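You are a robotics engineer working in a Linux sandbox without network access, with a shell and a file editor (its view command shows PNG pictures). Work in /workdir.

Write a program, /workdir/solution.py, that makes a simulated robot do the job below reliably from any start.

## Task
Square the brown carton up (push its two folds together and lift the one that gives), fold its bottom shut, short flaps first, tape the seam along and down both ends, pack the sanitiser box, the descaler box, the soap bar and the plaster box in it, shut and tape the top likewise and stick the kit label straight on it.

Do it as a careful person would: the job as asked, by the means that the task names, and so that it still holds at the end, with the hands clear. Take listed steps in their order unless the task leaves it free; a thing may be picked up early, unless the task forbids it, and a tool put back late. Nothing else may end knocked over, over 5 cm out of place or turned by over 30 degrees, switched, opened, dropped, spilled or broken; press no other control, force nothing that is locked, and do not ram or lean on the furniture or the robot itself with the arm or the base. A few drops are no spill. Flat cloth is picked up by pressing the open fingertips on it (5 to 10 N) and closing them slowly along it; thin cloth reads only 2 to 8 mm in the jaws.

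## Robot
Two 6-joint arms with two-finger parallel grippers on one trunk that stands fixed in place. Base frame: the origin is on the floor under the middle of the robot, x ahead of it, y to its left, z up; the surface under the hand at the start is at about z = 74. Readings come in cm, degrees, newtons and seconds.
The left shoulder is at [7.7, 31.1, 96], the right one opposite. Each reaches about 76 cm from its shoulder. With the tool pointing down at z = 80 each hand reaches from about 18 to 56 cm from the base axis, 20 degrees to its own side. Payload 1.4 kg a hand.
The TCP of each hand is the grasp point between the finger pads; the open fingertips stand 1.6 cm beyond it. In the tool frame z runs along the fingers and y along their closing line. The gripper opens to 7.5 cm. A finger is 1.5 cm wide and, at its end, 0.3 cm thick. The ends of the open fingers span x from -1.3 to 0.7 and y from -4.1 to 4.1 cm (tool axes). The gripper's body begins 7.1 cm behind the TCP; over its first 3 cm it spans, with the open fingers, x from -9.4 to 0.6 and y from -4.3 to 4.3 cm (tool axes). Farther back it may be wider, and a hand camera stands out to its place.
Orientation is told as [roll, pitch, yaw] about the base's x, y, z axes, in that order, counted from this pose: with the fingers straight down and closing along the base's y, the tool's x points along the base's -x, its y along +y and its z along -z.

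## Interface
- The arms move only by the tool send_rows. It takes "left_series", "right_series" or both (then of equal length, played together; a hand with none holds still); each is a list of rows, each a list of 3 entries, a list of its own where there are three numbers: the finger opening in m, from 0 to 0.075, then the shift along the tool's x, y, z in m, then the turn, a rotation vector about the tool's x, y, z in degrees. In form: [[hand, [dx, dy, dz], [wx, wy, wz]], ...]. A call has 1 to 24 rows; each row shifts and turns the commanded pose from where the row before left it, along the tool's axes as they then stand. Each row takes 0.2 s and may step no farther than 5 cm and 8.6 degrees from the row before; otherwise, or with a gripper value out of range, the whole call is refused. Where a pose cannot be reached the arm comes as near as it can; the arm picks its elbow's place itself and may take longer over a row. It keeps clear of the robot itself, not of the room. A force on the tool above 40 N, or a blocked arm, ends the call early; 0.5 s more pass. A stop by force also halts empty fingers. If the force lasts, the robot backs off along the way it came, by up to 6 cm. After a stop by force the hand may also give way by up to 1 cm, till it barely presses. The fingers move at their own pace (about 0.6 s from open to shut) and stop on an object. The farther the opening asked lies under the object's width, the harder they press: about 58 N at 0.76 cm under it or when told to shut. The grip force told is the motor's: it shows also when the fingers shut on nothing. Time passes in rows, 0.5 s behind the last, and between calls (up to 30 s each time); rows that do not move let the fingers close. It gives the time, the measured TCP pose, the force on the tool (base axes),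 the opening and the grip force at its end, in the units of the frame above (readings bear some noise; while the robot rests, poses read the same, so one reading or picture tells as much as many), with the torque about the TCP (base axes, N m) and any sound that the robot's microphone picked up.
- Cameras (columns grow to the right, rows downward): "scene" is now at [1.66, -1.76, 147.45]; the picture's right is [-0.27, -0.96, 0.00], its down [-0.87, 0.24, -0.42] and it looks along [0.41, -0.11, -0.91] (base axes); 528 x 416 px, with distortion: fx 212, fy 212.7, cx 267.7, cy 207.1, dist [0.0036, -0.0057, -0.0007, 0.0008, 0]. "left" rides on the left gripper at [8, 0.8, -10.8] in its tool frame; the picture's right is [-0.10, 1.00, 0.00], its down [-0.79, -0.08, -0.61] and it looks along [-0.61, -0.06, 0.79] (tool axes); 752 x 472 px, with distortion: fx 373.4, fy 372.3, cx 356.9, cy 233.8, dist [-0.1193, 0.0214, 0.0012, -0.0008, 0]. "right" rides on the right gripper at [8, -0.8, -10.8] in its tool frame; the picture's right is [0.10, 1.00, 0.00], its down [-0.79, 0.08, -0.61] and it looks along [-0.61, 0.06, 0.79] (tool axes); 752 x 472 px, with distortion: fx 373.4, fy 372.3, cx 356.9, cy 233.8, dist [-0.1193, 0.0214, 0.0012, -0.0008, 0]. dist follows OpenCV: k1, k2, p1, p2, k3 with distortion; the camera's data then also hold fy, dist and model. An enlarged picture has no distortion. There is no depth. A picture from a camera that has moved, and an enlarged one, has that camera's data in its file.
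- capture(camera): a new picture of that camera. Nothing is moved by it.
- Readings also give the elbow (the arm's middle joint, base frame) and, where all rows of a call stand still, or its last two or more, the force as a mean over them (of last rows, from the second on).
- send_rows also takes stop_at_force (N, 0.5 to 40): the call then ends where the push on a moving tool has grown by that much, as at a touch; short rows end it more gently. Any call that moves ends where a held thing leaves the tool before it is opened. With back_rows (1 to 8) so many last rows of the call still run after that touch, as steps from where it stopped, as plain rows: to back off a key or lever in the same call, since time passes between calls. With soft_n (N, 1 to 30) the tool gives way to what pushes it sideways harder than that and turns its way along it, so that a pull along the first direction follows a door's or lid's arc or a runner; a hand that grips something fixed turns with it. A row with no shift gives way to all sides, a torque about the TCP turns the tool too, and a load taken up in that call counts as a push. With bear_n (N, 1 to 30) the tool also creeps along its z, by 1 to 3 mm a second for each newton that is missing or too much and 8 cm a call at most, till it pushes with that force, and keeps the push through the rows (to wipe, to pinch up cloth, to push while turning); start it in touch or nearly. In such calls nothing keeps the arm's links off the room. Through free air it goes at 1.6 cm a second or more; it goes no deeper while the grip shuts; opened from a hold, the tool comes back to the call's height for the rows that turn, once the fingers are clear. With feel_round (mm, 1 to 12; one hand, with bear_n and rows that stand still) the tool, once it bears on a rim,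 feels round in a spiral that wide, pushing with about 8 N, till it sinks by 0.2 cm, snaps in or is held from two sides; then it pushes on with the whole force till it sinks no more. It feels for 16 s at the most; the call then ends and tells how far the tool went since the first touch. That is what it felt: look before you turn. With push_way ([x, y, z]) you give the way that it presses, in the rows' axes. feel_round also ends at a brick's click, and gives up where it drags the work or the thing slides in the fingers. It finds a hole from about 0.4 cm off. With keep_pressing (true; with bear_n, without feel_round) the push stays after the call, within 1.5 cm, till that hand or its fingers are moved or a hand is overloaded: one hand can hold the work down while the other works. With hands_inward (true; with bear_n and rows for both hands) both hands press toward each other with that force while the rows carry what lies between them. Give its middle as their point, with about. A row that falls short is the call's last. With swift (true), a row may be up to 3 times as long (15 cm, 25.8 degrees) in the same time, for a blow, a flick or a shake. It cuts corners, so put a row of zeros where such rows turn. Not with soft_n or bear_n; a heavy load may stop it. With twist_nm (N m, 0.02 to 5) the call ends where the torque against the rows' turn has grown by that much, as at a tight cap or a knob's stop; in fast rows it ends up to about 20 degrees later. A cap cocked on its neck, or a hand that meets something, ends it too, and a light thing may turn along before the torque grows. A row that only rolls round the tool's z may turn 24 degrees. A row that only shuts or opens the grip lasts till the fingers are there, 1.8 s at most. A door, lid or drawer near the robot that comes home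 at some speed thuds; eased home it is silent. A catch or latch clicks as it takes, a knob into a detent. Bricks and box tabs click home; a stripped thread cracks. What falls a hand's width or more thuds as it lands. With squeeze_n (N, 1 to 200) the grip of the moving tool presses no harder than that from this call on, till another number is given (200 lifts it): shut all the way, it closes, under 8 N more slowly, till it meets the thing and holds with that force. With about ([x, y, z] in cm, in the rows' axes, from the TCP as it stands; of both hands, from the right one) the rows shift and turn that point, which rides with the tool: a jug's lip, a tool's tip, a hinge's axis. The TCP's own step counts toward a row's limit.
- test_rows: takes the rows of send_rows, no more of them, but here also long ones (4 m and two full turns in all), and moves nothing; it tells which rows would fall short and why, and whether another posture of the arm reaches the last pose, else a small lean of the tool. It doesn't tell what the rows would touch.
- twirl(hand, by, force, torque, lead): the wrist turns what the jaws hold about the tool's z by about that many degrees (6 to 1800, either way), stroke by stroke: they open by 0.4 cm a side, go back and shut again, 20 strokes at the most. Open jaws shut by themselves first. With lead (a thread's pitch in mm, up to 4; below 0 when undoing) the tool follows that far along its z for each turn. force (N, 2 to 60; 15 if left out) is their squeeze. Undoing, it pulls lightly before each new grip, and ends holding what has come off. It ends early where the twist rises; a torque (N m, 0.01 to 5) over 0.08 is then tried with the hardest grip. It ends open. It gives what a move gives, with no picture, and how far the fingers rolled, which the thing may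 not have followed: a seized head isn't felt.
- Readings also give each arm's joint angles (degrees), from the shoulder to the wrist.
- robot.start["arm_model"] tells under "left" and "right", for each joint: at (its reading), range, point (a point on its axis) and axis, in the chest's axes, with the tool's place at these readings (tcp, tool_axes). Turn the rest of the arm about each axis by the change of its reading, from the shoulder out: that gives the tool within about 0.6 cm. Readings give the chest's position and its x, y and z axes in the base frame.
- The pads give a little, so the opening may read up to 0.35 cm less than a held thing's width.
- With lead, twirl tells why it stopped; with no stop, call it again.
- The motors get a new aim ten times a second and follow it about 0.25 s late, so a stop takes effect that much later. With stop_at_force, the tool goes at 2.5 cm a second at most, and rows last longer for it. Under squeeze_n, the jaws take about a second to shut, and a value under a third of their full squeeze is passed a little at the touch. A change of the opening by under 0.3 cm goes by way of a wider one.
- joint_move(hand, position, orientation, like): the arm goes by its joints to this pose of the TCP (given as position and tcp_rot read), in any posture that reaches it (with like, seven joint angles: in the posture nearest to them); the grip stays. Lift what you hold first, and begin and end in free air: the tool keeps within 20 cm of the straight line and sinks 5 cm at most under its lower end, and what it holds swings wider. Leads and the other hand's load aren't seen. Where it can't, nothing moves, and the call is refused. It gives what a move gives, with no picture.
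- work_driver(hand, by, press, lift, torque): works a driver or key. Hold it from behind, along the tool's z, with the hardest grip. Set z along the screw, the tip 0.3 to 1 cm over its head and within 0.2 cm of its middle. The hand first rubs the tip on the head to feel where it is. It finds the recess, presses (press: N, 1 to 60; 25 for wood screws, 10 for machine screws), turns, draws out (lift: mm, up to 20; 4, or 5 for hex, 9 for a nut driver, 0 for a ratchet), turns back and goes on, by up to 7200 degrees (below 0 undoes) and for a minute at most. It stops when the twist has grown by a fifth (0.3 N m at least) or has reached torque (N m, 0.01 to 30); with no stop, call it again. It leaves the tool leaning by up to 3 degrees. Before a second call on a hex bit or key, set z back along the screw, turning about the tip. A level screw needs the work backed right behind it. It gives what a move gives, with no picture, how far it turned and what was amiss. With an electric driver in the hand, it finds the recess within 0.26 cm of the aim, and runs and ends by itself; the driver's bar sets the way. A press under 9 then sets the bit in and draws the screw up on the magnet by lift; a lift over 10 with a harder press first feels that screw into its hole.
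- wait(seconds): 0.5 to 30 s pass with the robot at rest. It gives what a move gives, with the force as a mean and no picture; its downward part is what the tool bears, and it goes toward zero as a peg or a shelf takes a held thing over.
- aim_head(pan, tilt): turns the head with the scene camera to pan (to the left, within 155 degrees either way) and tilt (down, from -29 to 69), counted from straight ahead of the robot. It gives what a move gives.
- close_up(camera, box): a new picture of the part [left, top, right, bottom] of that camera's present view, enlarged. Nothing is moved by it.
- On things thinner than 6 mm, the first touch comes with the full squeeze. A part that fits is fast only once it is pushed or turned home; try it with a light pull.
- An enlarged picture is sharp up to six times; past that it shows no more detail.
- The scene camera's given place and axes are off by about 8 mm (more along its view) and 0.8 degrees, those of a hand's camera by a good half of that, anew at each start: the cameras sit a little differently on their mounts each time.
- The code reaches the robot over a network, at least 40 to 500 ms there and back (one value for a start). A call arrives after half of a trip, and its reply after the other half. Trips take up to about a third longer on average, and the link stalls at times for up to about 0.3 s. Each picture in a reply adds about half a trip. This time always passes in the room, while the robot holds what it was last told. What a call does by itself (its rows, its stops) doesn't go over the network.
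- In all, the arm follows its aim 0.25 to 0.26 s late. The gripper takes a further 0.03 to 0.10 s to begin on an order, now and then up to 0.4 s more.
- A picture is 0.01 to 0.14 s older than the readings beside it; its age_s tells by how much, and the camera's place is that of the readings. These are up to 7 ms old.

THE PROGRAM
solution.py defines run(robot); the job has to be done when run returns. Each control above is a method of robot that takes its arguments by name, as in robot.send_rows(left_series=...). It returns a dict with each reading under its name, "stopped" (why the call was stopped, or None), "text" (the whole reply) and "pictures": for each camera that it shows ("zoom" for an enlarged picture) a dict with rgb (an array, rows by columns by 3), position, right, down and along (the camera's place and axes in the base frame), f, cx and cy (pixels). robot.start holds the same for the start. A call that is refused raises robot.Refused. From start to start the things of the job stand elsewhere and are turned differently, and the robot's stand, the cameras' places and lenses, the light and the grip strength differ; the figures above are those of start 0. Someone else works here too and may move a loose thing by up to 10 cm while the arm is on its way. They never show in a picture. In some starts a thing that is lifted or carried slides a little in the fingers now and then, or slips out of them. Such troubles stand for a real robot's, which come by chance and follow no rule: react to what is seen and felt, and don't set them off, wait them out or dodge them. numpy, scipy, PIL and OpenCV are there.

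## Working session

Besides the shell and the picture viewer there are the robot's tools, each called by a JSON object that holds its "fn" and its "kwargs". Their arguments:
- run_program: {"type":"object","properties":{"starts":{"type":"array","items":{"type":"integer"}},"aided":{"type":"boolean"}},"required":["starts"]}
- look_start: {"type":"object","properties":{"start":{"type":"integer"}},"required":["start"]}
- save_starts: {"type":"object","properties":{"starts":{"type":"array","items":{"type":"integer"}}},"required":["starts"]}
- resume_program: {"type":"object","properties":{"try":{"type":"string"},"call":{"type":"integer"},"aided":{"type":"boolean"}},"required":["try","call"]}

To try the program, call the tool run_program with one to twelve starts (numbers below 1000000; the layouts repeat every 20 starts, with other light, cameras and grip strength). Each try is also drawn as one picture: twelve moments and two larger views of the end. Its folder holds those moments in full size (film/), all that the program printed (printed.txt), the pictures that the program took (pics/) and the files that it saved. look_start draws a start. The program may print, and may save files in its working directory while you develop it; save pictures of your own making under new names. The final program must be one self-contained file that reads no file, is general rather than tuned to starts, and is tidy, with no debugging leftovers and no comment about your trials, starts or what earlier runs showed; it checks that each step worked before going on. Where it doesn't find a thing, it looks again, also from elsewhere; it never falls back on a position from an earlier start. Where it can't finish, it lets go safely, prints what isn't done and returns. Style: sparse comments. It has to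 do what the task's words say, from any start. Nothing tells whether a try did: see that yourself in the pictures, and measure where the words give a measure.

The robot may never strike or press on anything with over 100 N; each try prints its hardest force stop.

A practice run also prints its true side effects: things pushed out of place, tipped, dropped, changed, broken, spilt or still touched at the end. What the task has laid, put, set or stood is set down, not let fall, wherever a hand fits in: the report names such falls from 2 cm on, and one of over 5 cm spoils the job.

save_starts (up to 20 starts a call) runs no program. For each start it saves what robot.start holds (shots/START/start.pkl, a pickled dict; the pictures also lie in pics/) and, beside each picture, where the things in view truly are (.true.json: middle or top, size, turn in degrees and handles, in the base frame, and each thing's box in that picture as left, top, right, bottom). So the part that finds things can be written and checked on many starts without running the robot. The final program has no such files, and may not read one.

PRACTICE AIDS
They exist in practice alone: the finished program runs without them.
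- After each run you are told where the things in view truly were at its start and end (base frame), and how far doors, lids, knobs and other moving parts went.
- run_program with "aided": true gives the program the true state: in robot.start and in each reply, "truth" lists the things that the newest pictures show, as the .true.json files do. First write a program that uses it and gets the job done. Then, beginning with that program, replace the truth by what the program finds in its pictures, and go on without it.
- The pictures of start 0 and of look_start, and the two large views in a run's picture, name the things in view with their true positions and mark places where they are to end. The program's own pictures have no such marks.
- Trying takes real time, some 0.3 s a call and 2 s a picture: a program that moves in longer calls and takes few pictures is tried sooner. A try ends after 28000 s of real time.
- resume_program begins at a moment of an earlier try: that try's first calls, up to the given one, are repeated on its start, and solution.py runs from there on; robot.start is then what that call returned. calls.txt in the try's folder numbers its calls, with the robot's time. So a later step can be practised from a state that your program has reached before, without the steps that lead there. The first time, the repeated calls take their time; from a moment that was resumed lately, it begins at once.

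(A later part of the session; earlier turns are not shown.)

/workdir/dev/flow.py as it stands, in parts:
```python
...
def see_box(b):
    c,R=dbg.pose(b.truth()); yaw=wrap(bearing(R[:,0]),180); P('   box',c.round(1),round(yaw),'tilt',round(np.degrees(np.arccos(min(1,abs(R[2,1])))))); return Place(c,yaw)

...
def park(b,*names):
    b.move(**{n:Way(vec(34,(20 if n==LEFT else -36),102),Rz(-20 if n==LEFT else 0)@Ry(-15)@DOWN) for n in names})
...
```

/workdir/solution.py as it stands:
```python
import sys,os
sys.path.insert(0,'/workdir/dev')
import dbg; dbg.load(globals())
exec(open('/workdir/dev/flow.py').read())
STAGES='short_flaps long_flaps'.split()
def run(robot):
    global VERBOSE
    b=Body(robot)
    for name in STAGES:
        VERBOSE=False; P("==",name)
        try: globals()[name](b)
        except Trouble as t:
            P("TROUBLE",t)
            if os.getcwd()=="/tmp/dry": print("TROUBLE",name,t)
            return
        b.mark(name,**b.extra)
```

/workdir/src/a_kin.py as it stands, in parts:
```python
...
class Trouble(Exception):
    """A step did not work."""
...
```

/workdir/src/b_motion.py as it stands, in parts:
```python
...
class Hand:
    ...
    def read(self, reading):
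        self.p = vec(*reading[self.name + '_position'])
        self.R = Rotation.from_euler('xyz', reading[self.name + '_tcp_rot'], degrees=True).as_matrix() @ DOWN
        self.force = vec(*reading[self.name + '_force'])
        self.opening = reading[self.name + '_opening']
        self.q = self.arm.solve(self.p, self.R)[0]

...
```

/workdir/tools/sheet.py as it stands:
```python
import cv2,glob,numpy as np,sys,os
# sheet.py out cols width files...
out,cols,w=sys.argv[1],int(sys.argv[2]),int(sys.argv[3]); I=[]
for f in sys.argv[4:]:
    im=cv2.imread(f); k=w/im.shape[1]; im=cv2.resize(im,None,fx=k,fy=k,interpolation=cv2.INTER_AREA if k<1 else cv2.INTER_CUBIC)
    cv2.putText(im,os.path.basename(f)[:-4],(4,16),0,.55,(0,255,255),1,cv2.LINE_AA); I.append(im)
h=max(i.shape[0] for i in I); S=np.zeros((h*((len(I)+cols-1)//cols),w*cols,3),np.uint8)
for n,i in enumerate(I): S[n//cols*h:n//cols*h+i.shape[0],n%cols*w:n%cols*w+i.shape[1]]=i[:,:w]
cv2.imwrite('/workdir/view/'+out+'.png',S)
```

```bash
cd /workdir; cat src/a_kin.py src/b_motion.py dev/dbg.py
```

```text
from collections import namedtuple

import cv2
import numpy as np
from scipy import ndimage, optimize
from scipy.spatial.transform import Rotation

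LEFT, RIGHT = HANDS = ('left', 'right')
X, Y, Z = np.eye(3)
ZERO = np.zeros(3)
DOWN = np.diag([-1.0, 1.0, -1.0])


class Trouble(Exception):
    """A step did not work."""


def vec(*values):
    return np.array(values, float)


def unit(v):
    return np.asarray(v, float) / np.linalg.norm(v)


def norm(v):
    return float(np.linalg.norm(v))


def wrap(angle, period=360.0):
    return (angle + period / 2) % period - period / 2


def sin(angle):
    return np.sin(np.radians(angle))


def cos(angle):
    return np.cos(np.radians(angle))


def bearing(v):
    return float(np.degrees(np.arctan2(v[1], v[0])))


def rot(rotvec):
    return cv2.Rodrigues(np.radians(np.asarray(rotvec, float)))[0]


def rotvec(R):
    return Rotation.from_matrix(R).as_rotvec(degrees=True)


def Rx(angle):
    return rot(angle * X)


def Ry(angle):
    return rot(angle * Y)


def Rz(angle):
    return rot(angle * Z)


def frame(z, x):
    z = unit(z)
    x = unit(x - z * np.dot(x, z))
    return np.column_stack([x, np.cross(z, x), z])


# ---------------------------------------------------------------- arms

class Arm:
    """Kinematics and compliance of one arm (cm, degrees, newtons)."""

    LOW = vec(-148, -88, 2, -88, 2, -118)
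    HIGH = vec(173, 118, 175, 88, 178, 118)
    UPPER, FORE, LINK, BEND = 26.4, 25.23, 7.4, 13.76
    TIP = vec(4.45, 0, 16.63)
    STIFFNESS = np.radians(vec(8000, 8000, 8000, 1000, 1000, 1000))
    FRICTION = vec(0.28, 0.48, 0.65, 0.77, 0.75, 0.76)
    LOAD_FRICTION = vec(0, 0.43, 0.2, 0.62, 0.85, 0) / 30
    MOST_LEAD = 9.6

    def __init__(self, name):
        self.side = 1 if name == RIGHT else -1
        self.base = vec(6, -30 * self.side, 96)

    def chain(self, q):
        """Shoulder, elbow, two wrist joints, TCP and the tool's axes."""
        out = vec(cos(q[0]), self.side * sin(q[0]), 0)
        points = [self.base + 2 * out]
        pitch = q[1] + q[2] + q[3]
        for length, angle in (self.UPPER, q[1]), (self.FORE, q[1] + q[2] - self.BEND), (self.LINK, pitch):
            points.append(points[-1] + length * (out * sin(angle) + Z * cos(angle)))
        R = Rz(self.side * q[0]) @ Ry(pitch - 180) @ Rx(self.side * (90 - q[4])) @ Rz(-self.side * q[5]) @ DOWN
        return points + [points[-1] + R @ self.TIP], R

    def pose(self, q):
        points, R = self.chain(q)
        return points[-1], R

    def solve(self, p, R):
        """Joint angles for a pose and the room left to the limits (below 0: out of reach)."""
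        wrist = p - R @ self.TIP - self.base
        azimuth = bearing(wrist)
        M = Rz(-azimuth) @ R @ DOWN
        pitch = (np.degrees(np.arctan2(M[0, 2], M[2, 2])) + 240) % 360 - 60
        lean = -np.degrees(np.arcsin(np.clip(M[1, 2], -1, 1)))
        roll = np.degrees(np.arctan2(M[1, 0], M[1, 1]))
        r = np.hypot(*wrist[:2]) - 2 - self.LINK * sin(pitch)
        h = wrist[2] - self.LINK * cos(pitch)
        span = np.hypot(r, h)
        a, b = self.UPPER, self.FORE
        elbow = np.degrees(np.arccos(np.clip((span ** 2 - a * a - b * b) / (2 * a * b), -1, 1)))
        shoulder = np.degrees(np.arctan2(r, h) - np.arctan2(b * sin(elbow), a + b * cos(elbow)))
        elbow += self.BEND
        q = vec(self.side * azimuth, shoulder, elbow, pitch - shoulder - elbow, 90 - self.side * lean, -self.side * roll)
        return q, min((q - self.LOW).min(), (self.HIGH - q).min(), 4 * (a + b - span - 0.5))

    def jacobian(self, q):
        (_, *points), R = self.chain(q)
        out = vec(cos(q[0]), self.side * sin(q[0]), 0)
        across = np.cross(Z, out)
        pitch = q[1] + q[2] + q[3]
        lean = self.side * (out * cos(pitch) - Z * sin(pitch))
        axes = [self.side * Z, across, across, across, lean, self.side * R[:, 2]]
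        pivots = [self.base, self.base + 2 * out, points[0], points[1], points[2], points[2]]
        return np.array([np.r_[np.cross(a, points[-1] - o), a] for a, o in zip(axes, pivots)]).T

    def deflection(self, q, load):
        """How far the joints' aims must lead for the tool to exert this force and torque."""
        return self.jacobian(q).T @ load / self.STIFFNESS

    def friction(self, q):
        return self.FRICTION + self.LOAD_FRICTION * abs(self.jacobian(q)[2])

    def load(self, q, deflection):
        return np.linalg.lstsq(self.jacobian(q).T, deflection * self.STIFFNESS, rcond=1e-4)[0]


Way = namedtuple('Way', 'p R force torque grip', defaults=(None, ZERO, ZERO, None))


class Hand:
    """What one hand was last told: the pose it should have and the command that leads it there."""

    def __init__(self, name, reading):
        self.name = name
        self.arm = Arm(name)
        self.grip = float(np.clip(reading[name + '_opening'], 0, 7.5))
        self.read(reading)
        self.rest()

    def read(self, reading):
        self.p = vec(*reading[self.name + '_position'])
        self.R = Rotation.from_euler('xyz', reading[self.name + '_tcp_rot'], degrees=True).as_matrix() @ DOWN
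        self.force = vec(*reading[self.name + '_force'])
        self.opening = reading[self.name + '_opening']
        self.q = self.arm.solve(self.p, self.R)[0]

    def rest(self):
        self.goal = Way(self.p, self.R, grip=self.grip)
        self.command = (self.p, self.R)
        self.lead = np.zeros(6)

    def swing(self, *ways):
        """Ways that lead through the given ones by even turns of the joints."""
        out, last = [], self.goal
        for way in ways:
            way = self.complete(way, last)
            a, b = (self.arm.solve(w.p, w.R)[0] for w in (last, way))
            count = 1 + int(abs(b - a).max() / 10)
            for k in range(1, count):
                p, R = self.arm.pose(a + (b - a) * k / count)
                out.append(between(last, way, k / count)._replace(p=p, R=R))
            out.append(way)
            last = way
        return out

    def complete(self, way, before):
        return Way(np.asarray(way.p, float), before.R if way.R is None else way.R, np.asarray(way.force, float),
                   np.asarray(way.torque, float), before.grip if way.grip is None else way.grip)

    def commands(self, ways):
        """Commanded poses for these ways, with the joints' give and friction allowed for."""
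        arm, lead, out = self.arm, self.lead, []
        last = arm.solve(self.goal.p, self.goal.R)[0]
        for way in ways:
            q, room = arm.solve(way.p, way.R)
            if room < (-2 if way is ways[-1] else -20):
                raise Trouble(f'the {self.name} hand cannot reach {way.p.round()}')
            friction = arm.friction(q)
            lead = np.clip(lead + 3 * (q - last), np.minimum(lead, -friction), np.maximum(lead, friction))
            give = lead + arm.deflection(q, np.r_[way.force, way.torque])
            aim = q + give * min(1, arm.MOST_LEAD / (norm(arm.pose(q + give)[0] - way.p) + 1e-6))
            aim = np.clip(aim, arm.LOW + 0.5, arm.HIGH - 0.5)
            aim[2] = max(aim[2], arm.BEND + 8)
            out.append((way, arm.pose(aim), lead))
            last = q
        return out


def between(a, b, t):
    return Way(a.p + t * (b.p - a.p), a.R @ rot(t * rotvec(a.R.T @ b.R)), a.force + t * (b.force - a.force),
               a.torque + t * (b.torque - a.torque), b.grip)


class Body:
    """The robot with both hands."""

    def __init__(self, robot):
        self.robot = robot
        self.hands = {name: Hand(name, robot.start) for name in HANDS}
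        self.left, self.right = self.hands[LEFT], self.hands[RIGHT]
        self.reply = robot.start

    def call(self, control, **arguments):
        self.reply = getattr(self.robot, control)(**arguments)
        for hand in self.hands.values():
            if hand.name + '_position' in self.reply:
                hand.read(self.reply)
        return self.reply

    def move(self, step=3.0, hold=0, **tracks):
        """Leads the hands named through their ways, in step with each other. False if a stop ended it."""
        options = {key: tracks.pop(key) for key in list(tracks) if key not in HANDS}
        tracks = {name: [ways] if isinstance(ways, Way) else list(ways) for name, ways in tracks.items()}
        dense = {name: [] for name in tracks}
        last = {name: self.hands[name].goal for name in tracks}
        for i in range(max(map(len, tracks.values()))):
            goal = {name: self.hands[name].complete(ways[min(i, len(ways) - 1)], last[name])
                    for name, ways in tracks.items()}
            count = 1 + int(max(max(norm(goal[n].p - last[n].p), norm(rotvec(last[n].R.T @ goal[n].R)) / 2,
                                    norm(goal[n].force - last[n].force) / 2) for n in tracks) / step)
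            for name in tracks:
                dense[name] += [between(last[name], goal[name], (k + 1) / count) for k in range(count)]
                self.hands[name].grip = goal[name].grip
            last = goal
        return self.play({name: self.hands[name].commands(ways + ways[-1:] * hold) for name, ways in dense.items()},
                         **options)

    def play(self, plans, **options):
        rows = {name: [] for name in plans}
        pose = {name: self.hands[name].command for name in plans}
        for entries in zip(*plans.values()):
            steps = {name: (entry[1][0] - pose[name][0], rotvec(pose[name][1].T @ entry[1][1]))
                     for name, entry in zip(plans, entries)}
            parts = 1 + int(max(max(norm(shift) / 4.9, norm(turn) / 8.4) for shift, turn in steps.values()))
            for name, (way, _, lead) in zip(plans, entries):
                shift, turn = steps[name][0] / parts, steps[name][1] / parts
                for _ in range(parts):
                    p, R = pose[name]
                    pose[name] = (p + shift, R @ rot(turn))
                    rows[name].append(([way.grip / 100, (R.T @ shift / 100).tolist(), turn.tolist()],
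                                       way, pose[name], lead))
        for first in range(0, len(rows[next(iter(plans))]), 24):
            batch = {name: entries[first:first + 24] for name, entries in rows.items()}
            reply = self.call('send_rows', **{name + '_series': [e[0] for e in entries]
                                              for name, entries in batch.items()}, **options)
            for name, entries in batch.items():
                hand = self.hands[name]
                _, hand.goal, hand.command, hand.lead = entries[-1]
            if reply['stopped']:
                for name in batch:
                    self.hands[name].rest()
                return False
        return True

    def settle(self, *names, within=0.2, tries=2):
        """In free air: takes out what friction has left between the hands and their goals."""
        for _ in range(tries):
            off = [hand for hand in map(self.hands.get, names) if norm(hand.p - hand.goal.p) > within]
            if not off:
                break
            for hand in off:
                error = hand.arm.solve(hand.goal.p, hand.goal.R)[0] - hand.q
                hand.lead = np.clip(hand.lead + error, -2.5, 2.5)
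            self.move(hold=1, **{hand.name: hand.goal._replace(grip=None) for hand in off})

    def set_grip(self, name, opening, **options):
        return self.move(hold=3, **{name: self.hands[name].goal._replace(grip=opening)}, **options)
# development only: logging wrapper round the program's classes
import json, glob, pickle, os, numpy as np
np.set_printoptions(precision=2,suppress=True,linewidth=190)
def load(ns):
    for f in sorted(glob.glob('/workdir/src/*.py')): exec(compile(open(f).read(),f,'exec'),ns)
    Body,rotvec=ns['Body'],ns['rotvec']
    log=open('log.txt','w'); rec=open('rec.jsonl','w')
    def P(*a): print(*a,file=log,flush=True)
    play=Body.play
    def play2(s,plans,**o):
        s.heard=[]; ok=play(s,plans,**o); r=s.reply
        for n,pl in plans.items():
            h=s.hands[n]; w=pl[-1][0]
            print(json.dumps({'h':n,'q':h.q.tolist(),'goal':h.arm.solve(w.p,w.R)[0].tolist(),'cmd':h.arm.solve(*pl[-1][1])[0].tolist(),'F':w.force.tolist(),'ok':ok}),file=rec,flush=True)
            if ns.get('VERBOSE',True) or not ok: P(n[0].upper(),r['clock'],w.p.round(1),'err',(h.p-w.p).round(1),rotvec(h.R@w.R.T).round(),'F',h.force.round(),'o',h.opening,(r['stopped'] or '')[:260],' '.join(s.heard))
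        return ok
    Body.play=play2
    def zoom(s,P_,w,cam='scene'):
        if os.getcwd()=='/tmp/dry': return
        p=s.robot.start['pictures'].get(cam) if cam=='scene' and not hasattr(s,'view') else None
        p=p or getattr(s,'view',None) if cam=='scene' else s.robot.capture(camera=cam)['pictures'][cam]
        if p is None: p=s.view=s.robot.capture(camera=cam)['pictures'][cam]
        d=np.array(P_)-p['position']; z=d@p['along']
        u,v=p['cx']+p['f']*(d@p['right'])/z, p['cy']+p['f']*(d@p['down'])/z
        H,W=p['rgb'].shape[:2]; hh=w*H/W
        u=min(max(u,w),W-w); v=min(max(v,hh),H-hh)
        return s.call('close_up',camera=cam,box=[int(u-w),int(v-hh),int(u+w),int(v+hh)])
    def truth(s,show=True):
        T={t['name'].replace('brown carton','').strip() or 'C':t for t in s.reply.get('truth') or []}
        c=T.get('C')
        if show: P('   T',c and (c['centre'],c['yaw'],c['tilt']),' '.join(''.join(w[0] for w in n.split())+'=%.0f'%t['now'] for n,t in T.items() if 'now' in t))
        return T
    states={}
    call=Body.call
    def call2(s,c,**k):
        r=call(s,c,**k); s.heard=getattr(s,'heard',[])+[l[7:] for l in r.get('text','').split('\n') if l.startswith('heard')]; s.clock=r.get('clock',getattr(s,'clock',0)); s.full=r if 'clock' in r else getattr(s,'full',r); return r
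    Body.call=call2
    def mark(s,name,**extra):
        key=(s.clock,tuple(s.left.p),tuple(s.right.p))
        states[key]=({n:(tuple(h.goal),h.command,h.lead,h.grip) for n,h in s.hands.items()},extra)
        pickle.dump(states,open('states.pkl','wb')); pickle.dump({k:v for k,v in s.full.items() if k!='pictures'}|{'pictures':s.robot.start['pictures']},open(name+'.pkl','wb')); P('MARK',name,s.clock)
    init=Body.__init__
    def init2(s,robot):
        init(s,robot); r=robot.start; s.extra={}
        if r['clock']>0:
            for f in sorted(glob.glob('/workdir/runs/*/states.pkl'),key=os.path.getmtime,reverse=True):
                for key,(st,extra) in pickle.load(open(f,'rb')).items():
                    if abs(key[0]-r['clock'])<3 and np.allclose(key[1]+key[2],r['left_position']+r['right_position'],atol=.4):
                        for n,(g,c,l,gr) in st.items():
                            h=s.hands[n]; h.goal,h.command,h.lead,h.grip=ns['Way'](*g),c,l,gr
                        s.extra=extra; P('resumed',f); return
            P('NO STATE FOUND')
    Body.__init__=init2; Body.mark=mark
    ns['tip']=ns.get('tip') or (lambda p,R,F=np.zeros(3),g=None,off=np.zeros(3): ns['Way'](np.array(p,float)-R@(1.4*ns['Z']+off),R,np.array(F,float),np.cross(R@(1.4*ns['Z']+off),F),g))
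    Body.zoom=zoom; Body.truth=truth; ns['P']=P
def pose(T,th=None):
    "tube centre and axes [S,A,U] fitted to the parts in view"
    if os.environ.get('BOX'):
        from scipy.spatial.transform import Rotation
        x,y,z,yaw,end=map(float,os.environ['BOX'].split(','))
        return np.array([x,y,z]),Rotation.from_euler('xz',[90*end,yaw],degrees=True).as_matrix()
    L={'front bottom flap':(0,-5.05,-7.17),'back bottom flap':(0,-5.05,7.17),'left bottom flap':(-10.17,-4.7,0),'right bottom flap':(10.17,-4.7,0)}
    L.update({k.replace('bottom','top'):(v[0],-v[1],v[2]) for k,v in list(L.items())})
    a=[v for k,v in L.items() if k in T]; w=[T[k]['pivot'] for k in L if k in T]
    for k,v in {'C':(0,0,-7.17),'back wall':(0,0,7.17),'left wall':(-10.17,0,0),'right wall':(10.17,0,0)}.items():
        if k in T: a.append(v); w.append(T[k]['centre'])
    a,w=np.array(a,float),np.array(w,float)
    from scipy.spatial.transform import Rotation
    R=Rotation.align_vectors(w-w.mean(0),a-a.mean(0))[0].as_matrix()
    return w.mean(0)-R@a.mean(0),R
```

```bash
cd /workdir; cat dev/flow.py
```

```text
TABLE=74.0
class Place:
    def __init__(s,origin,yaw): s.o=vec(origin[0],origin[1],TABLE); s.yaw=yaw; s.R=Rz(yaw); s.u,s.v=s.R[:,0],s.R[:,1]
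    def __call__(s,a,b,z=0): return s.o+a*s.u+b*s.v+z*Z
def lean(toward,angle,x): return frame(unit(toward)*sin(angle)-Z*cos(angle),x)
def see_flat(b):
    c=b.truth()['C']; return Place(vec(*c['centre'])-10*Rz(c['yaw'])@X,c['yaw'])
def see_box(b):
    c,R=dbg.pose(b.truth()); yaw=wrap(bearing(R[:,0]),180); P('   box',c.round(1),round(yaw),'tilt',round(np.degrees(np.arccos(min(1,abs(R[2,1])))))); return Place(c,yaw)

def crack(b):
    at=see_flat(b); S,A=at.u,at.v
    RL=Rz(-45)@Ry(-30)@DOWN
    RR=lambda l: lean(A,l,-S)
    d=unit(at(17,1)-at(22,-12))
    H=lambda f: tip(at(17,1,1.2),RL,-11*Z-f*d)
    b.move(left=[tip(at(-5,0,18),RL,g=0),tip(at(17,1,4),RL)],right=[tip(at(24,-8,18),Rz(-45)@Ry(-15)@DOWN,g=0),tip(at(22,-13.7,3),RR(0),g=0)],hold=2)
    b.settle(LEFT,RIGHT)
    b.move(left=tip(at(17,1,1),RL),right=tip(at(22,-13.7,0),RR(0),(0,0,-1)),step=1)
    b.move(left=[H(0),H(3)],step=.7)
    b.move(right=[tip(at(22,-12.3),RR(0),-Z),tip(at(22,-12.2),RR(0),3*d-Z)],step=.5)
    b.move(right=[tip(at(22,-11.9,0),RR(38),5*d)],step=1)
    fs=lambda a: np.interp(a,[0,35,65,80],[5,3,2,2])
    ft=lambda a: np.interp(a,[0,13,80],[0,3.5,7])
    b.move(right=[tip(at(22,-5-6.8*cos(a),.3+6.8*sin(a)),RR(38),fs(a)*(d*cos(a)-Z*sin(a))+ft(a)*(d*sin(a)+Z*cos(a))) for a in (6,13,20,28,36,44)],step=.7)
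    b.call('wait',seconds=3); b.truth()
    b.move(right=tip(at(22,-12.5,3.6),RR(38)),step=1)
    b.move(left=[tip(at(17,1,1),RL),tip(at(10,0,8),RL)],right=tip(at(25,-14,8),RR(25)),step=2)

def square(b):
    at=see_flat(b); S,A=at.u,at.v
    dl=Rz(-20)@A
    RP=lean(dl,50,Rz(90)@dl)
    Rr=lambda l: lean(-S,l,-A)
    a0=-4
    P2=lambda th,r=14: at(20+r*cos(th),a0,.35+r*sin(th))
    b.move(left=[tip(at(12,-14,8),RP),tip(at(17,-13.5,2.2),RP)],right=[tip(at(35.5,-8,9),Rr(10)),tip(at(35.5,a0,4),Rr(20))]); b.settle(LEFT,RIGHT)
    b.move(left=[tip(at(17.3,-10.2,1),RP),tip(at(17.3,-10.2,.3),RP,-2*Z)],right=tip(at(35.5,a0,.1),Rr(20)),step=1)
    Pn=lambda F: tip(at(17.3,-10.2,.3),RP,-12*Z+F)
    b.move(left=Pn(ZERO),step=1)
    e=unit(at(17.3,-9)-at(34,a0))
    b.move(left=Pn(-3*e),right=tip(at(34,a0,.1),Rr(20),5*e),step=.5)
    def W(th,k=1):
        t=e*sin(th)+Z*cos(th); r=e*cos(th)-Z*sin(th)
        F=np.interp(th,[0,45,90],[5,4,1])*r+np.interp(th,[0,25,135],[1,3,4])*t
        p=P2(th)+.4*S*np.interp(th,[0,60],[0,1])-Z*np.interp(th,[0,15,90],[.5,1,1.5]) if th<95 else P2(th,12.5)+.6*(S*sin(th)-Z*cos(th))
        return tip(p,Rr(np.interp(th,[0,60,100],[20,10,20])),k*F)
    b.move(right=[W(th) for th in (10,25,45,65,85,100,115,128,137)],step=.8); b.truth()
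    b.call('wait',seconds=5)
    b.move(right=[W(th,0) for th in (128,115,100,85,75)],step=.8)
    b.move(left=[tip(at(17.3,-10.2,.6),RP),tip(at(16,-15,4),RP)],step=1)
    b.move(left=tip(at(12,-16,14),lean(Rz(-45)@A,45,Rz(45)@A)),right=Way(vec(38,-36,98),DOWN))


def pinch(end,side,splay,beta,along,flip,r=4.6):
    "TCP pose in the carton's axes for a pinch of a long flap"
    out=end*Y*cos(splay)+side*Z*sin(splay)
    z=-out*cos(beta)+X*sin(beta); y=flip*np.cross(out,X)
    return vec(along,end*5.05,side*7.17)+r*out,np.column_stack([np.cross(y,z),y,z])
def room(b,name,ways):
    return min(b.hands[name].arm.solve(w.p,w.R)[1] for w in ways)
def carry(b,paths,grips):
    G=lambda g,c,R,back=0,grip=None: Way(c+R@(g[0]-back*g[1][:,2]),R@g[1],grip=grip)
    sc=[(room(b,n,[G(g,*poses[0],6),G(g,*poses[-1],5)]+[G(g,*p) for p in poses]),n,i,k) for k,poses in enumerate(paths) for i,g in enumerate(grips) for n in HANDS]
    s,name,i,k=max(sc); g=grips[i]; poses=paths[k]; P('   carry',name,i,k,round(s))
    M=lambda ways,**k: b.move(**{name:ways},**k)
    first=G(g,*poses[0],6,4)
    M([first._replace(p=vec(*first.p[:2],max(first.p[2],100))),first]); M(G(g,*poses[0]),step=1.5,hold=2); b.settle(name)
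    b.truth(); b.set_grip(name,0); b.truth()
    M([G(g,*p) for p in poses[1:-1]],hold=2,step=2); b.settle(name); b.truth()
    M(G(g,poses[-1][0]-.4*Z,poses[-1][1]),step=.7,hold=2); b.truth()
    b.set_grip(name,3); M(G(g,*poses[-1],5),step=1.5)
    return name
def low(R): return TABLE+abs(R[2])@vec(10.4,12.2,7.4)
def park(b,*names):
    b.move(**{n:Way(vec(34,(20 if n==LEFT else -36),102),Rz(-20 if n==LEFT else 0)@Ry(-15)@DOWN) for n in names})
def stand(b):
    T=b.truth(); y0=T['C']['yaw']; c=vec(*T['C']['centre'])+7.17*Z
    c1=vec(*SPOT[:2],86.2); poses=[(c,Rz(y0))]
    for t in np.linspace(0,1,9):
        R=Rz(y0+t*(SPOT[2]-y0))@Rx(-90*t); p=c+(c1-c)*t; p[2]=low(R)+2; poses.append((p,R))
    poses.append((c1,R))
    sp=-T['back bottom flap']['now']
    park(b,carry(b,[poses],[pinch(-1,1,sp,be,-2,1) for be in (60,50,40,30,20,0)]))
    see_box(b)
def swivel(b,x,y,yaw):
    T=b.truth(); c,R=dbg.pose(T); end=1 if R[2,1]>0 else -1
    y0=bearing(R[:,0]); R=Rz(y0)@Rx(90*end); c1=vec(x,y,c[2]); paths=[]
    d=wrap(yaw-y0,180)
    for turn in d,d-180*np.sign(d):
        paths.append([(c,R)]+[(c+(c1-c)*t+1.5*Z,Rz(turn*t)@R) for t in np.linspace(0,1,7)]+[(c1,Rz(turn)@R)])
    grips=[pinch(end,side,-T[k]['now'],be,0,fl) for side,nm in ((1,'back'),(-1,'front')) for k in [nm+(' top' if end>0 else ' bottom')+' flap'] if k in T for be in (-15,0,15) for fl in (1,-1)]
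    park(b,carry(b,paths,grips)); see_box(b)
SPOT=(43,-17,-25)
def along(b): swivel(b,*SPOT)

def easiest(b,n,options,make):
    return max(options,key=lambda o:min(14,room(b,n,make(o))))
def fingertip(h): return h.p+1.4*h.R[:,2]
class Flap:
    def __init__(s,at,inn,half,rim,side=0):
        s.inn=inn; s.hinge=at(0,0,rim)+side*at.v*(half>9)+side*at.u*(half<9)-half*inn
    def normal(s,ph): return s.inn*cos(ph)-Z*sin(ph)
    def point(s,ph,r,gap=0): return s.hinge+r*(s.inn*sin(ph)+Z*cos(ph))-gap*s.normal(ph)
    def angle(s,p):
        d=p-s.hinge; return np.degrees(np.arctan2(d@s.inn,d[2])+np.arcsin(.5/max(1,np.hypot(d@s.inn,d[2]))))
def press_flap(b,n,flap,R,ph,end,f,brace,r=5.3):
    o=LEFT if n==RIGHT else RIGHT
    for _ in range(10):
        goal=min(ph+24,end); way=min(90,ph+14)
        b.move(**{n:tip(flap.point(goal,r,.5),R(goal),f*flap.normal(way)),o:brace(f*cos(way))},step=.6)
        now=flap.angle(fingertip(b.hands[n]))
        T=b.truth(False); P('   ',round(goal),round(now),round(norm(fingertip(b.hands[n])-flap.hinge),1),round(f,1),[round(t['now']) for k,t in T.items() if 'flap' in k and abs(t['now'])>5],T.get('C',{}).get('centre'),round(T.get('left wall',{}).get('now',0)))
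        if now>end-5: break
        if now<min(ph+10,end): f+=1.2
        ph=max(now,ph)
    return now
def over(flap,R,start): return [tip(flap.point(start,9,3),R(start),g=0),tip(flap.point(start,5.3,3),R(start),g=0)]
def off(flap,R): return [tip(flap.point(*a),R(a[0])) for a in ((90,5.3,.5),(75,5.3,1.5),(45,5.3,3.5),(20,8,3))]
def pick_lean(b,n,flap,options,start,end):
    return easiest(b,n,options,lambda R:over(flap,R,start)+[tip(flap.point(ph,5.3),R(ph)) for ph in np.linspace(start,end,5)])
def leaning(e,az,first,last=None):
    d=Rz(az)@e
    return lambda ph: lean(d,np.interp(ph,(10,70),(first,last or first)),-d)
def wall(flap,R,f=0,gap=.6,z=-1.2): return tip(flap.point(0,z,gap),R,f*flap.inn,0)
def clip_on(flap,e,ph,beta,back=0,F=ZERO,g=None,r=4.6):
    R=frame(e*sin(beta)-cos(beta)*(flap.point(ph,1)-flap.hinge),-e); p=flap.point(ph,r)-back*R[:,2]
    return Way(p,R,F,np.cross(flap.hinge-p,F),g)
def short_flaps(b,rim=16.9,deep=148,now=-23):
    at=see_box(b); e,m=at.u,at.v
    side=Flap(at,-m,7.17,rim+.35,0)
    beta=easiest(b,LEFT,(40,50,60),lambda be:[clip_on(side,e,now,be,6),clip_on(side,e,-30,be)]); P('   beta',beta)
    K=lambda ph,**k: clip_on(side,e,ph,beta,**k)
    b.move(left=b.left.swing(K(now,back=7,g=4))); b.move(left=K(now),step=2); b.settle(LEFT); b.set_grip(LEFT,0)
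    b.move(left=K(-30,F=-5*Z),step=1); at=see_box(b)
    for flap,options,start in ((Flap(at,e,10.17,rim,-1),[leaning(e,15,15)],-5),
            (Flap(at,-e,10.17,rim,-1),[leaning(e,az,l,24) for l,az in ((30,0),(38,8),(45,12),(52,15))],-10)):
        R=pick_lean(b,RIGHT,flap,options,start,deep); up,down=over(flap,R,start)
        b.move(right=b.right.swing(up)); b.move(right=down,step=2); b.settle(RIGHT)
        b.move(right=tip(flap.point(start,5.3,.5),R(0)),step=1)
        press_flap(b,RIGHT,flap,R,0,deep,4.5,lambda f:K(-30,F=-f*flap.inn-5*Z))
        b.call('wait',seconds=5); b.truth()
        b.move(right=off(flap,R),step=1.5)
    b.move(left=K(-30)); b.set_grip(LEFT,4); b.move(left=K(-25,back=7),step=2); b.truth()
def long_flaps(b,rim=17.25):
    for n,o in (RIGHT,LEFT),(LEFT,RIGHT):
        at=see_box(b); e,m=at.u,at.v
        F={LEFT:Flap(at,-m,7.17,rim,-2),RIGHT:Flap(at,m,7.17,rim,-2)}
        Rs={LEFT:[frame(-k*m+j*e-Z,-e) for k,j in ((.6,.7),(.7,1),(.9,1.3))],RIGHT:[frame(.6*m+.25*e-Z,-X)]}
        R=pick_lean(b,n,F[n],[lambda ph,R=R:R for R in Rs[n]],-20,90)
        B=easiest(b,o,Rs[o],lambda R:[wall(F[o],R,gap=5,z=7),wall(F[o],R)])
        up,down=over(F[n],R,-20)
        b.move(**{n:b.hands[n].swing(up),o:b.hands[o].swing(wall(F[o],B,gap=6,z=8))})
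        b.move(**{n:down,o:wall(F[o],B,gap=4)},step=2); b.settle(LEFT,RIGHT)
        b.move(**{n:tip(F[n].point(-20,5.3,.5),R(0)),o:wall(F[o],B)},step=1)
        press_flap(b,n,F[n],R,0,90,6.5,lambda f:wall(F[o],B,f),r=5.5)
        b.call('wait',seconds=3); b.truth()
        b.move(**{n:off(F[n],R),o:[wall(F[o],B,gap=4)]*3+[wall(F[o],B,gap=6,z=7)]},step=1.5)
    park(b,LEFT,RIGHT); see_box(b)
TILT=15; GU=4
def gun_way(roller,e,gam,F=ZERO,grip=None):
    m=Rz(90)@e; u=e*cos(gam)-Z*sin(gam); v=Z*cos(gam)+e*sin(gam)
    arm=(23.3-GU)*u-3.2*v
    return Way(roller-arm,frame(m*cos(TILT)+u*sin(TILT),u),F+4.5*Z,np.cross(arm,F)+np.cross(6*u,4.5*Z),grip)
def lying(at,z,sx,load=0,grip=None):
    t=TILT if sx>0 else 10
    return Way(at(GU if sx>0 else 2,0,2.2+z),frame(-Z*cos(t)+at.u*sin(t),sx*at.u),load*4.5*Z,load*np.cross(7*at.u,4.5*Z),grip)
def grab(b,at,sx):
    b.move(right=b.right.swing(lying(at,12,sx,grip=5),lying(at,6,sx))); b.settle(RIGHT)
    b.move(right=lying(at,0,sx),step=1.5); b.settle(RIGHT); b.set_grip(RIGHT,0); P('   grip',b.right.opening)
def drop(b,at,sx):
    b.move(right=lying(at,2,sx,1),step=1.5); b.settle(RIGHT)
    b.move(right=[lying(at,0,sx,1),lying(at,0,sx)],step=.7,hold=1); b.set_grip(RIGHT,5)
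    b.move(right=lying(at,10,sx))
HOME=Place((38.3,-47.4),8); REST=Place((41,-55),60)
def take_gun(b):
    grab(b,HOME,-1); b.move(right=lying(HOME,3,-1,1),step=1.5); b.move(right=lying(REST,3,-1,1),step=2); drop(b,REST,-1)
    grab(b,REST,1); b.move(right=lying(REST,14,1,1),step=2,hold=2)
def hold(b,top=17.6):
    at=see_box(b); b.extra={'at':(at.o,at.yaw)}
    d=Rz(-15)@at.u; R=lean(d,45,-d)
    H=lambda z,f=0,g=6: tip(at(-4,0,top+z),R,-f*Z,g)
    b.move(left=b.left.swing(H(10),H(6))); b.settle(LEFT)
    b.move(left=[H(3,3),H(0,12),H(0,16)],step=1,hold=2); b.truth()
def aim(b,top=17.6):
    at=Place(*b.extra['at'])
    w=gun_way(at(15,0,top-3),at.u,100); q=b.right.arm.solve(w.p,w.R)[0]; p,R=b.right.arm.pose(q-vec(20,0,0,0,0,0))
    ws=b.right.swing(w._replace(p=p,R=R),w)
    if os.getcwd()=='/tmp/dry':
        for w in ws: P('  roller',(w.p+w.R@vec(18.6,-3.2,5)).round(),round(b.right.arm.solve(w.p,w.R)[1]))
    b.move(right=ws,step=2); b.settle(RIGHT)
    b.zoom(at(6,0,25),90); b.call('capture',camera='left')
    P([t for t in b.reply['truth'] if 'gun' in t['name'] or 'tape' in t['name']],at(15,0,top-3))
def tape(b,top=17.4,g0=72,g1=44):
    global VERBOSE
    at=Place((39.6,-14.3),-29); e=at.u; b.extra={'at':(at.o,at.yaw)}; VERBOSE=True
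    G=lambda a,z,gam,F=ZERO: gun_way(at(a,-.5,top+z),e,gam,F)
    N=lambda a: e*sin(a)-Z*cos(a)
    b.move(right=[G(13,-4.5,g0),G(11.7,-4.5,g0),G(11.6,-4.5,g0,-4.5*e)],step=1,hold=4)
    b.move(right=[G(11.6,-1,g0,-4.5*e)],step=.6)
    b.move(right=[G(10.35+1.3*cos(a),1.3*sin(a),g0,N(a-90)*(4.5+a/60)) for a in (0,30,60,90)],step=.6)
    b.move(right=[G(5,1.3,65,-6*Z)],step=.6); see_box(b); VERBOSE=False
    R=frame(-.8*at.v+.5*e-Z,-e)
    b.move(left=[b.left.goal._replace(force=ZERO,torque=ZERO),Way(b.left.goal.p+5*Z+3*at.v)],step=1.5)
    b.move(left=[tip(at(1,5.5,top+4),R,g=0),tip(at(1,5.5,top),R),tip(at(1,5.5,top),R,-14*Z)],step=1.5); VERBOSE=True
    b.move(right=[G(-8,1.3,g1+2,-5*Z)],step=.6); see_box(b)
    b.move(right=[G(-10.35-1.3*sin(a),1.3*cos(a),g1,N(a)*4.5) for a in (0,30,60,90)],step=.5); see_box(b)
    b.move(right=G(-11.65,-4.5,g1,4.5*e),step=.4); see_box(b)
    b.move(right=G(-11.65,-4.5,g1+12,4.5*e),step=.6)
    b.move(right=G(-13.5,-4,50),step=1)
    b.move(right=G(-14,5,65),step=1)
def gun_down(b,top=17.4):
    at=Place(*b.extra['at'])
    b.move(left=[b.left.goal._replace(force=ZERO,torque=ZERO),Way(b.left.goal.p+6*Z+6*at.v)],step=1.5)
    park(b,LEFT)
    b.move(right=b.right.swing(gun_way(at(10,-4,top+6),at.u,85),gun_way(at(20,-14,top),at.u,85),lying(REST,14,1,1)),step=2); drop(b,REST,1)
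    b.zoom(at(-2,0,14),55)
def eye_way(b,n,eye,target):
    d=unit(target-eye); C=frame(vec(-.61,0,.79),X); best=[]
    for k,t in [(k,t) for k in range(0,360,15) for t in (-15,0,15)]:
        R=frame(d,Z)@Rz(k)@Ry(t)@C.T; p=eye-R@vec(8,0,-10.8)
        best.append((min(b.hands[n].arm.solve(p,R)[1],15)+min(p[2]-80,0)*5-abs(t)/10,k,t,Way(p,R)))
    return max(best)[3]
def look_far(b):
    b.move(right=b.right.swing(eye_way(b,RIGHT,vec(54,-42,100),vec(48.6,-19.3,88))),hold=1); b.call('capture',camera='right')
```

{"fn": "resume_program", "kwargs": {"try": "065_start2", "call": 35, "aided": true}}

```text
start 2: the program ran to its end; ended at 197 s after 63 calls; force stops 0; side effects: none; picture: runs/070_start2/film.png
truly, at the start (base frame, cm): brown carton middle [46.9, -7.4, 74.2], turned -81.0 degrees; sanitiser box middle [36.3, 16.4, 76.6], turned 75.0 degrees; brown carton inside top [42.5, -8.2, 81.3], turned -81.0 degrees; descaler box middle [38.9, 28.1, 76.3], turned 80.0 degrees; soap bar middle [44.5, 14.5, 76.1], turned 75.0 degrees; plaster box middle [47.1, 26.3, 76.2], turned 80.0 degrees; kit label middle [57.5, 16.2, 81.5], turned -77.0 degrees; brown carton left bottom flap middle [38.2, -5.8, 74.8], turned to 0.0 degrees (shut 90.0, open 0.0); brown carton front bottom flap middle [38.4, -8.9, 74.2], turned to 0.0 degrees (shut 90.0, open 0.0); brown carton left wall middle [46.4, -4.5, 74.8], turned to 2.0 degrees (shut 90.0, open 0.0); brown carton back bottom flap middle [40.7, -22.7, 75.1], turned to 0.0 degrees (shut 90.0, open 0.0); brown carton back wall middle [49.2, -21.2, 75.1], turned to 178.0 degrees (shut 90.0, open 0.0); brown carton left top flap middle [54.5, -3.1, 74.8], turned to 0.0 degrees (shut 90.0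, open 0.0); stores board middle [41.7, 21.3, 74.4], turned 77.0 degrees; brown carton front top flap middle [55.4, -6.0, 74.2], turned to 0.0 degrees (shut 90.0, open 0.0); brown carton back top flap middle [57.7, -19.8, 75.1], turned to 0.0 degrees (shut 90.0, open 0.0)
truly, at the end (base frame, cm): brown carton middle [34.0, -9.4, 86.1], turned -16.0 degrees; sanitiser box middle [36.3, 16.4, 76.6], turned 75.0 degrees; brown carton inside top [36.0, -2.5, 90.6], turned -16.0 degrees; descaler box middle [38.9, 28.1, 76.3], turned 80.0 degrees; soap bar middle [44.5, 14.5, 76.1], turned 75.0 degrees; plaster box middle [47.1, 26.3, 76.2], turned 80.0 degrees; kit label middle [57.5, 16.2, 81.5], turned -77.0 degrees; brown carton back bottom flap middle [43.6, 2.5, 94.6], turned to -17.4 degrees (shut 90.0, open 0.0); brown carton left bottom flap middle [28.9, -0.9, 94.4], turned to -1.4 degrees (shut 90.0, open 0.0); brown carton back wall middle [43.3, 1.5, 86.1], turned to 115.4 degrees (shut 90.0, open 0.0); brown carton left wall middle [28.9, -1.0, 86.1], turned to 64.6 degrees (shut 90.0, open 0.0); brown carton front bottom flap middle [34.1, -8.8, 94.7], turned to 9.0 degrees (shut 90.0, open 0.0); stores board middle [41.7, 21.3, 74.4], turned 77.0 degrees; red tape gun middle [47.4, -44.4, 76.9], turned 8.0 degrees; brown carton right bottom flap middle [48.3, -6.8, 94.4], turned to 1.1 degrees (shut 90.0, open 0.0); brown carton left top flap middle [28.9, -1.0, 77.9], turned to -0.0 degrees (shut 90.0, open 0.0)
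truly, parts that move: brown carton left bottom flap turns from 90 (shut) to 0 (open) degrees: 0 at the start, -8.5 to 0 on the way, -1.4 at the end; brown carton front bottom flap turns from 90 (shut) to 0 (open) degrees: 0 at the start, 0 to 26 on the way, 9 at the end; brown carton left wall turns from 90 (shut) to 0 (open) degrees: 2 at the start, 2 to 110 on the way, 64.6 at the end; brown carton back bottom flap turns from 90 (shut) to 0 (open) degrees: 0 at the start, -27.8 to 0 on the way, -17.4 at the end; brown carton back wall turns from 90 (shut) to 0 (open) degrees: 178 at the start, 70 to 178 on the way, 115.4 at the end; brown carton left top flap turns from 90 (shut) to 0 (open) degrees: 0 at the start, -1.4 to 3.1 on the way, -0 at the end; brown carton front top flap turns from 90 (shut) to 0 (open) degrees: 0 at the start, -1.5 to 1.9 on the way, 1.9 at the end; brown carton back top flap turns from 90 (shut) to 0 (open) degrees: 0 at the start, -2.5 to 21.5 on the way, 8.1 at the end
```

```bash
cd /workdir; cat tools/last.sh; HIDE="bw|.tf|rw" tools/last.sh 4 400
```

```text
#!/bin/bash
# last.sh cols width pattern : print the log and make a sheet of the newest run
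rm -f /workdir/view/a.png
d=$(ls -d /workdir/runs/*|sort -V|tail -1); echo $d; cat $d/log.txt | sed -E "s/ (${HIDE:-xx})=-?[0-9]+//g; s/ +$//" | cut -c1-${W:-150} | tail -n ${N:-60}
python3 /workdir/tools/sheet.py a ${1:-4} ${2:-400} $(ls $d/pics/*.png 2>/dev/null | tail -n +${S:-4} | grep -E "${3:-.}") 2>/dev/null
grep MARK $d/log.txt | while read a n t; do echo "$n call $(awk -v t=$t '$2<=t+0.06 && $4!="close_up" && $4!="capture"{n=$1}END{print n}' $d/calls.txt)"; done
/workdir/runs/070_start2
resumed /workdir/runs/065_start2/states.pkl
== short_flaps
   T ([39.8, -23.6, 86.1], -24.0, 90) fbf=0 rbf=-1 lbf=0 lw=86 bbf=-23
   box [ 43.  -17.2  86.1] -25 tilt 0
   beta 40
   T ([39.9, -23.6, 86.5], -23.0, 91) bbf=-28 fbf=0 rbf=-1 lbf=0 lw=86
   box [ 43.2 -17.3  86.3] -24 tilt 1
    24 34 6.3 4.5 [-24, 15, 7] [38.1, -20.6, 87.1] 74
    58 63 7.1 4.5 [-25, 20, 15] [40.3, -21.5, 86.3] 84
    87 86 6.9 4.5 [-25, 24, 19] [40.6, -21.1, 86.1] 84
    110 96 6.9 4.5 [-25, 26, 19] [40.5, -21.0, 86.1] 83
    120 99 6.9 5.7 [-25, 26, 19] [40.5, -21.0, 86.1] 83
    123 99 6.9 6.9 [-25, 26, 19] [40.5, -21.0, 86.1] 83
    123 100 6.9 8.1 [-25, 26, 19] [40.5, -21.0, 86.1] 83
    124 103 6.8 9.3 [-25, 26, 19] [40.5, -21.0, 86.1] 83
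    127 104 6.8 10.5 [-25, 26, 19] [40.5, -21.0, 86.1] 83
    128 104 6.8 11.7 [-25, 26, 19] [40.5, -21.0, 86.1] 83
   T ([40.5, -20.9, 86.1], -22.0, 92) bbf=-25 fbf=26 lbf=-2 lw=83 rbf=-1
    24 47 6.3 4.5 [-14, 15, 14] [38.2, -20.7, 88.6] 70
    71 82 7.6 4.5 [-15, 12, 14] [36.2, -18.4, 88.0] 58
    106 90 8.3 4.5 [-19, 14, -6, -9, 18] [35.5, -17.7, 87.2] 52
    114 91 8.3 5.7 [-20, 14, -6, -9, 19] [35.5, -17.8, 87.1] 52
    115 91 8.2 6.9 [-20, 14, -6, -9, 19] [35.6, -18.0, 87.1] 53
    115 92 8.2 8.1 [-20, 14, -6, -9, 19] [35.6, -18.0, 87.0] 53
    116 94 8.3 9.3 [-20, 15, -6, -9, 19] [35.6, -18.0, 87.0] 53
    118 99 8.5 10.5 [-26, 18, 6, -8, -11, 22] [35.7, -17.8, 86.2] 52
    123 100 8.5 11.7 [-26, 18, 8, -8, -11, 22] [35.7, -17.8, 86.2] 52
    124 101 8.6 12.9 [-26, 18, 8, -8, -11, 22] [35.7, -17.8, 86.2] 52
   T ([35.8, -17.8, 86.2], -18.0, 92) bbf=-26 fbf=18 rbf=8 lbf=-8 lw=52
   T ([37.2, -22.1, 86.1], -22.0, 90) rbf=1 bbf=-21 fbf=12 lbf=-1 lw=73
MARK short_flaps 156.8
== long_flaps
   T ([37.2, -22.1, 86.1], -22.0, 90) rbf=1 bbf=-21 fbf=12 lbf=-1 lw=73
   box [ 41.7 -16.5  86.1] -27 tilt 1
    24 33 6.8 6.5 [-13, 15, -8, 9] [32.6, -19.3, 86.1] 48
    57 66 5.3 6.5 [-14, 11, -7, 8] [31.5, -16.8, 86.1] 33
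    90 116 4.3 6.5 [-14, 9, -5, 7] [31.6, -16.2, 86.1] 36
   T ([31.6, -16.1, 86.1], -15.0, 89) bbf=-14 fbf=9 rbf=1 lbf=-5 lw=36
   T ([33.9, -16.1, 86.1], -23.0, 90) bbf=-17 fbf=9 rbf=1 lbf=-1 lw=66
   box [ 39.2 -11.   86.2] -32 tilt 1
    24 44 6.0 6.5 [9, -14, 8] [33.1, -13.5, 86.1] 40
    68 97 5.7 6.5 [9, -6, -17, 7] [33.1, -14.0, 85.9] 29
   T ([33.1, -14.0, 85.9], -6.0, 79) fbf=9 lbf=-6 lw=29 bbf=-17 rbf=1
   T ([34.0, -9.4, 86.1], -16.0, 90) bbf=-17 lbf=-1 lw=65 fbf=9 rbf=1
   box [38.7 -4.4 86.2] -26 tilt 3
MARK long_flaps 197.4
short_flaps call 78
long_flaps call 98
```

View /workdir/runs/070_start2/film.png

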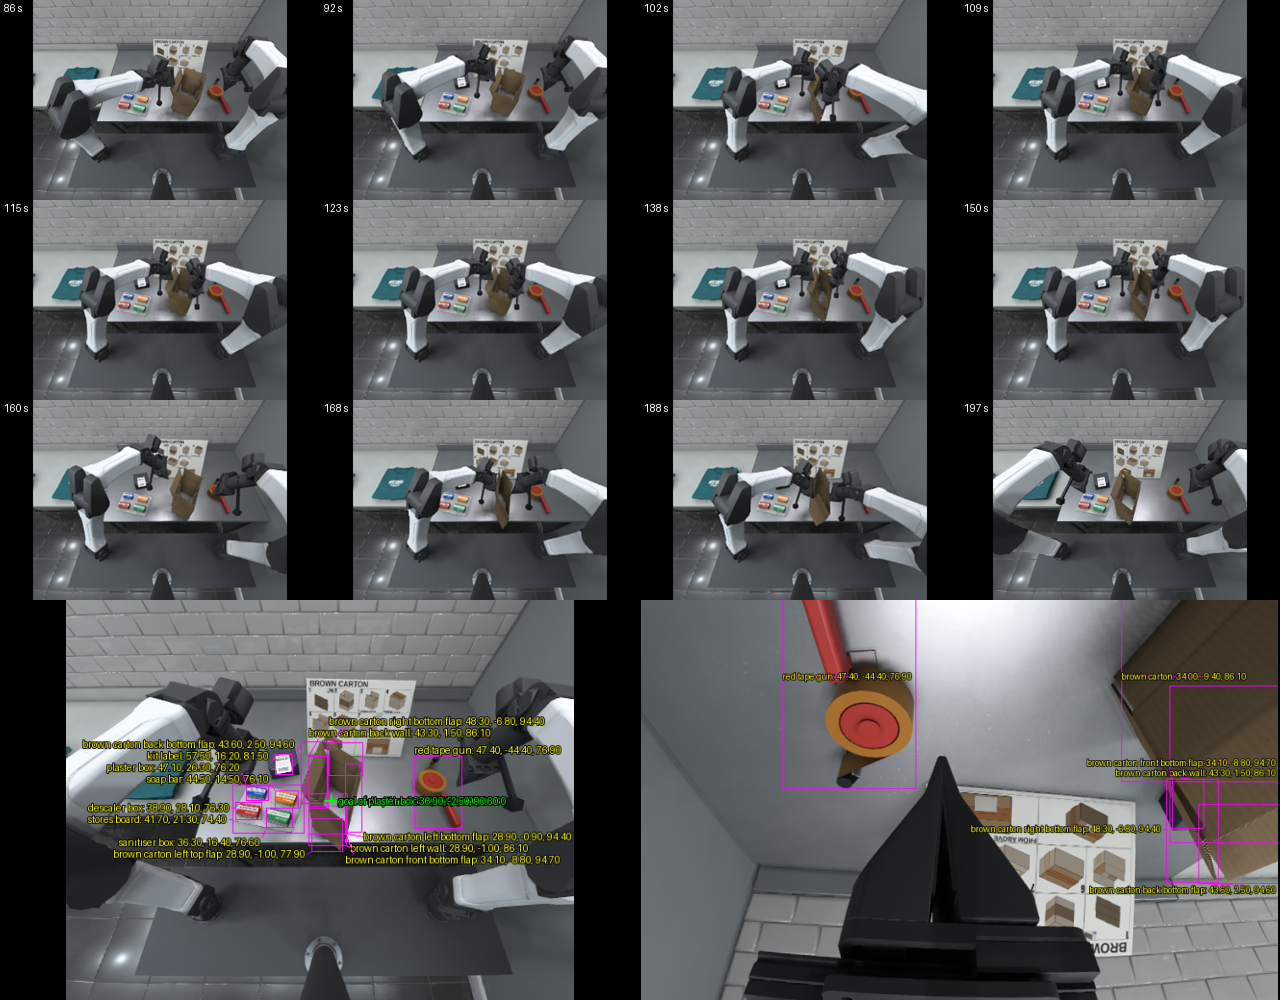

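```bash
cd /workdir; python3 - <<'E'
s=open('dev/flow.py').read()
s=s.replace("""    at=see_box(b); e,m=at.u,at.v
    side=Flap""","""    park(b,RIGHT); at=see_box(b); e,m=at.u,at.v
    side=Flap""")
s=s.replace("        ph=max(now,ph)\n    return now","        ph=max(now,ph)\n    else: raise Trouble('flap')\n    return now")
open('dev/flow.py','w').write(s)
E
python3 tools/dry.py runs/065_start2/stand.pkl | tail -5
```

```text
dry ok
```

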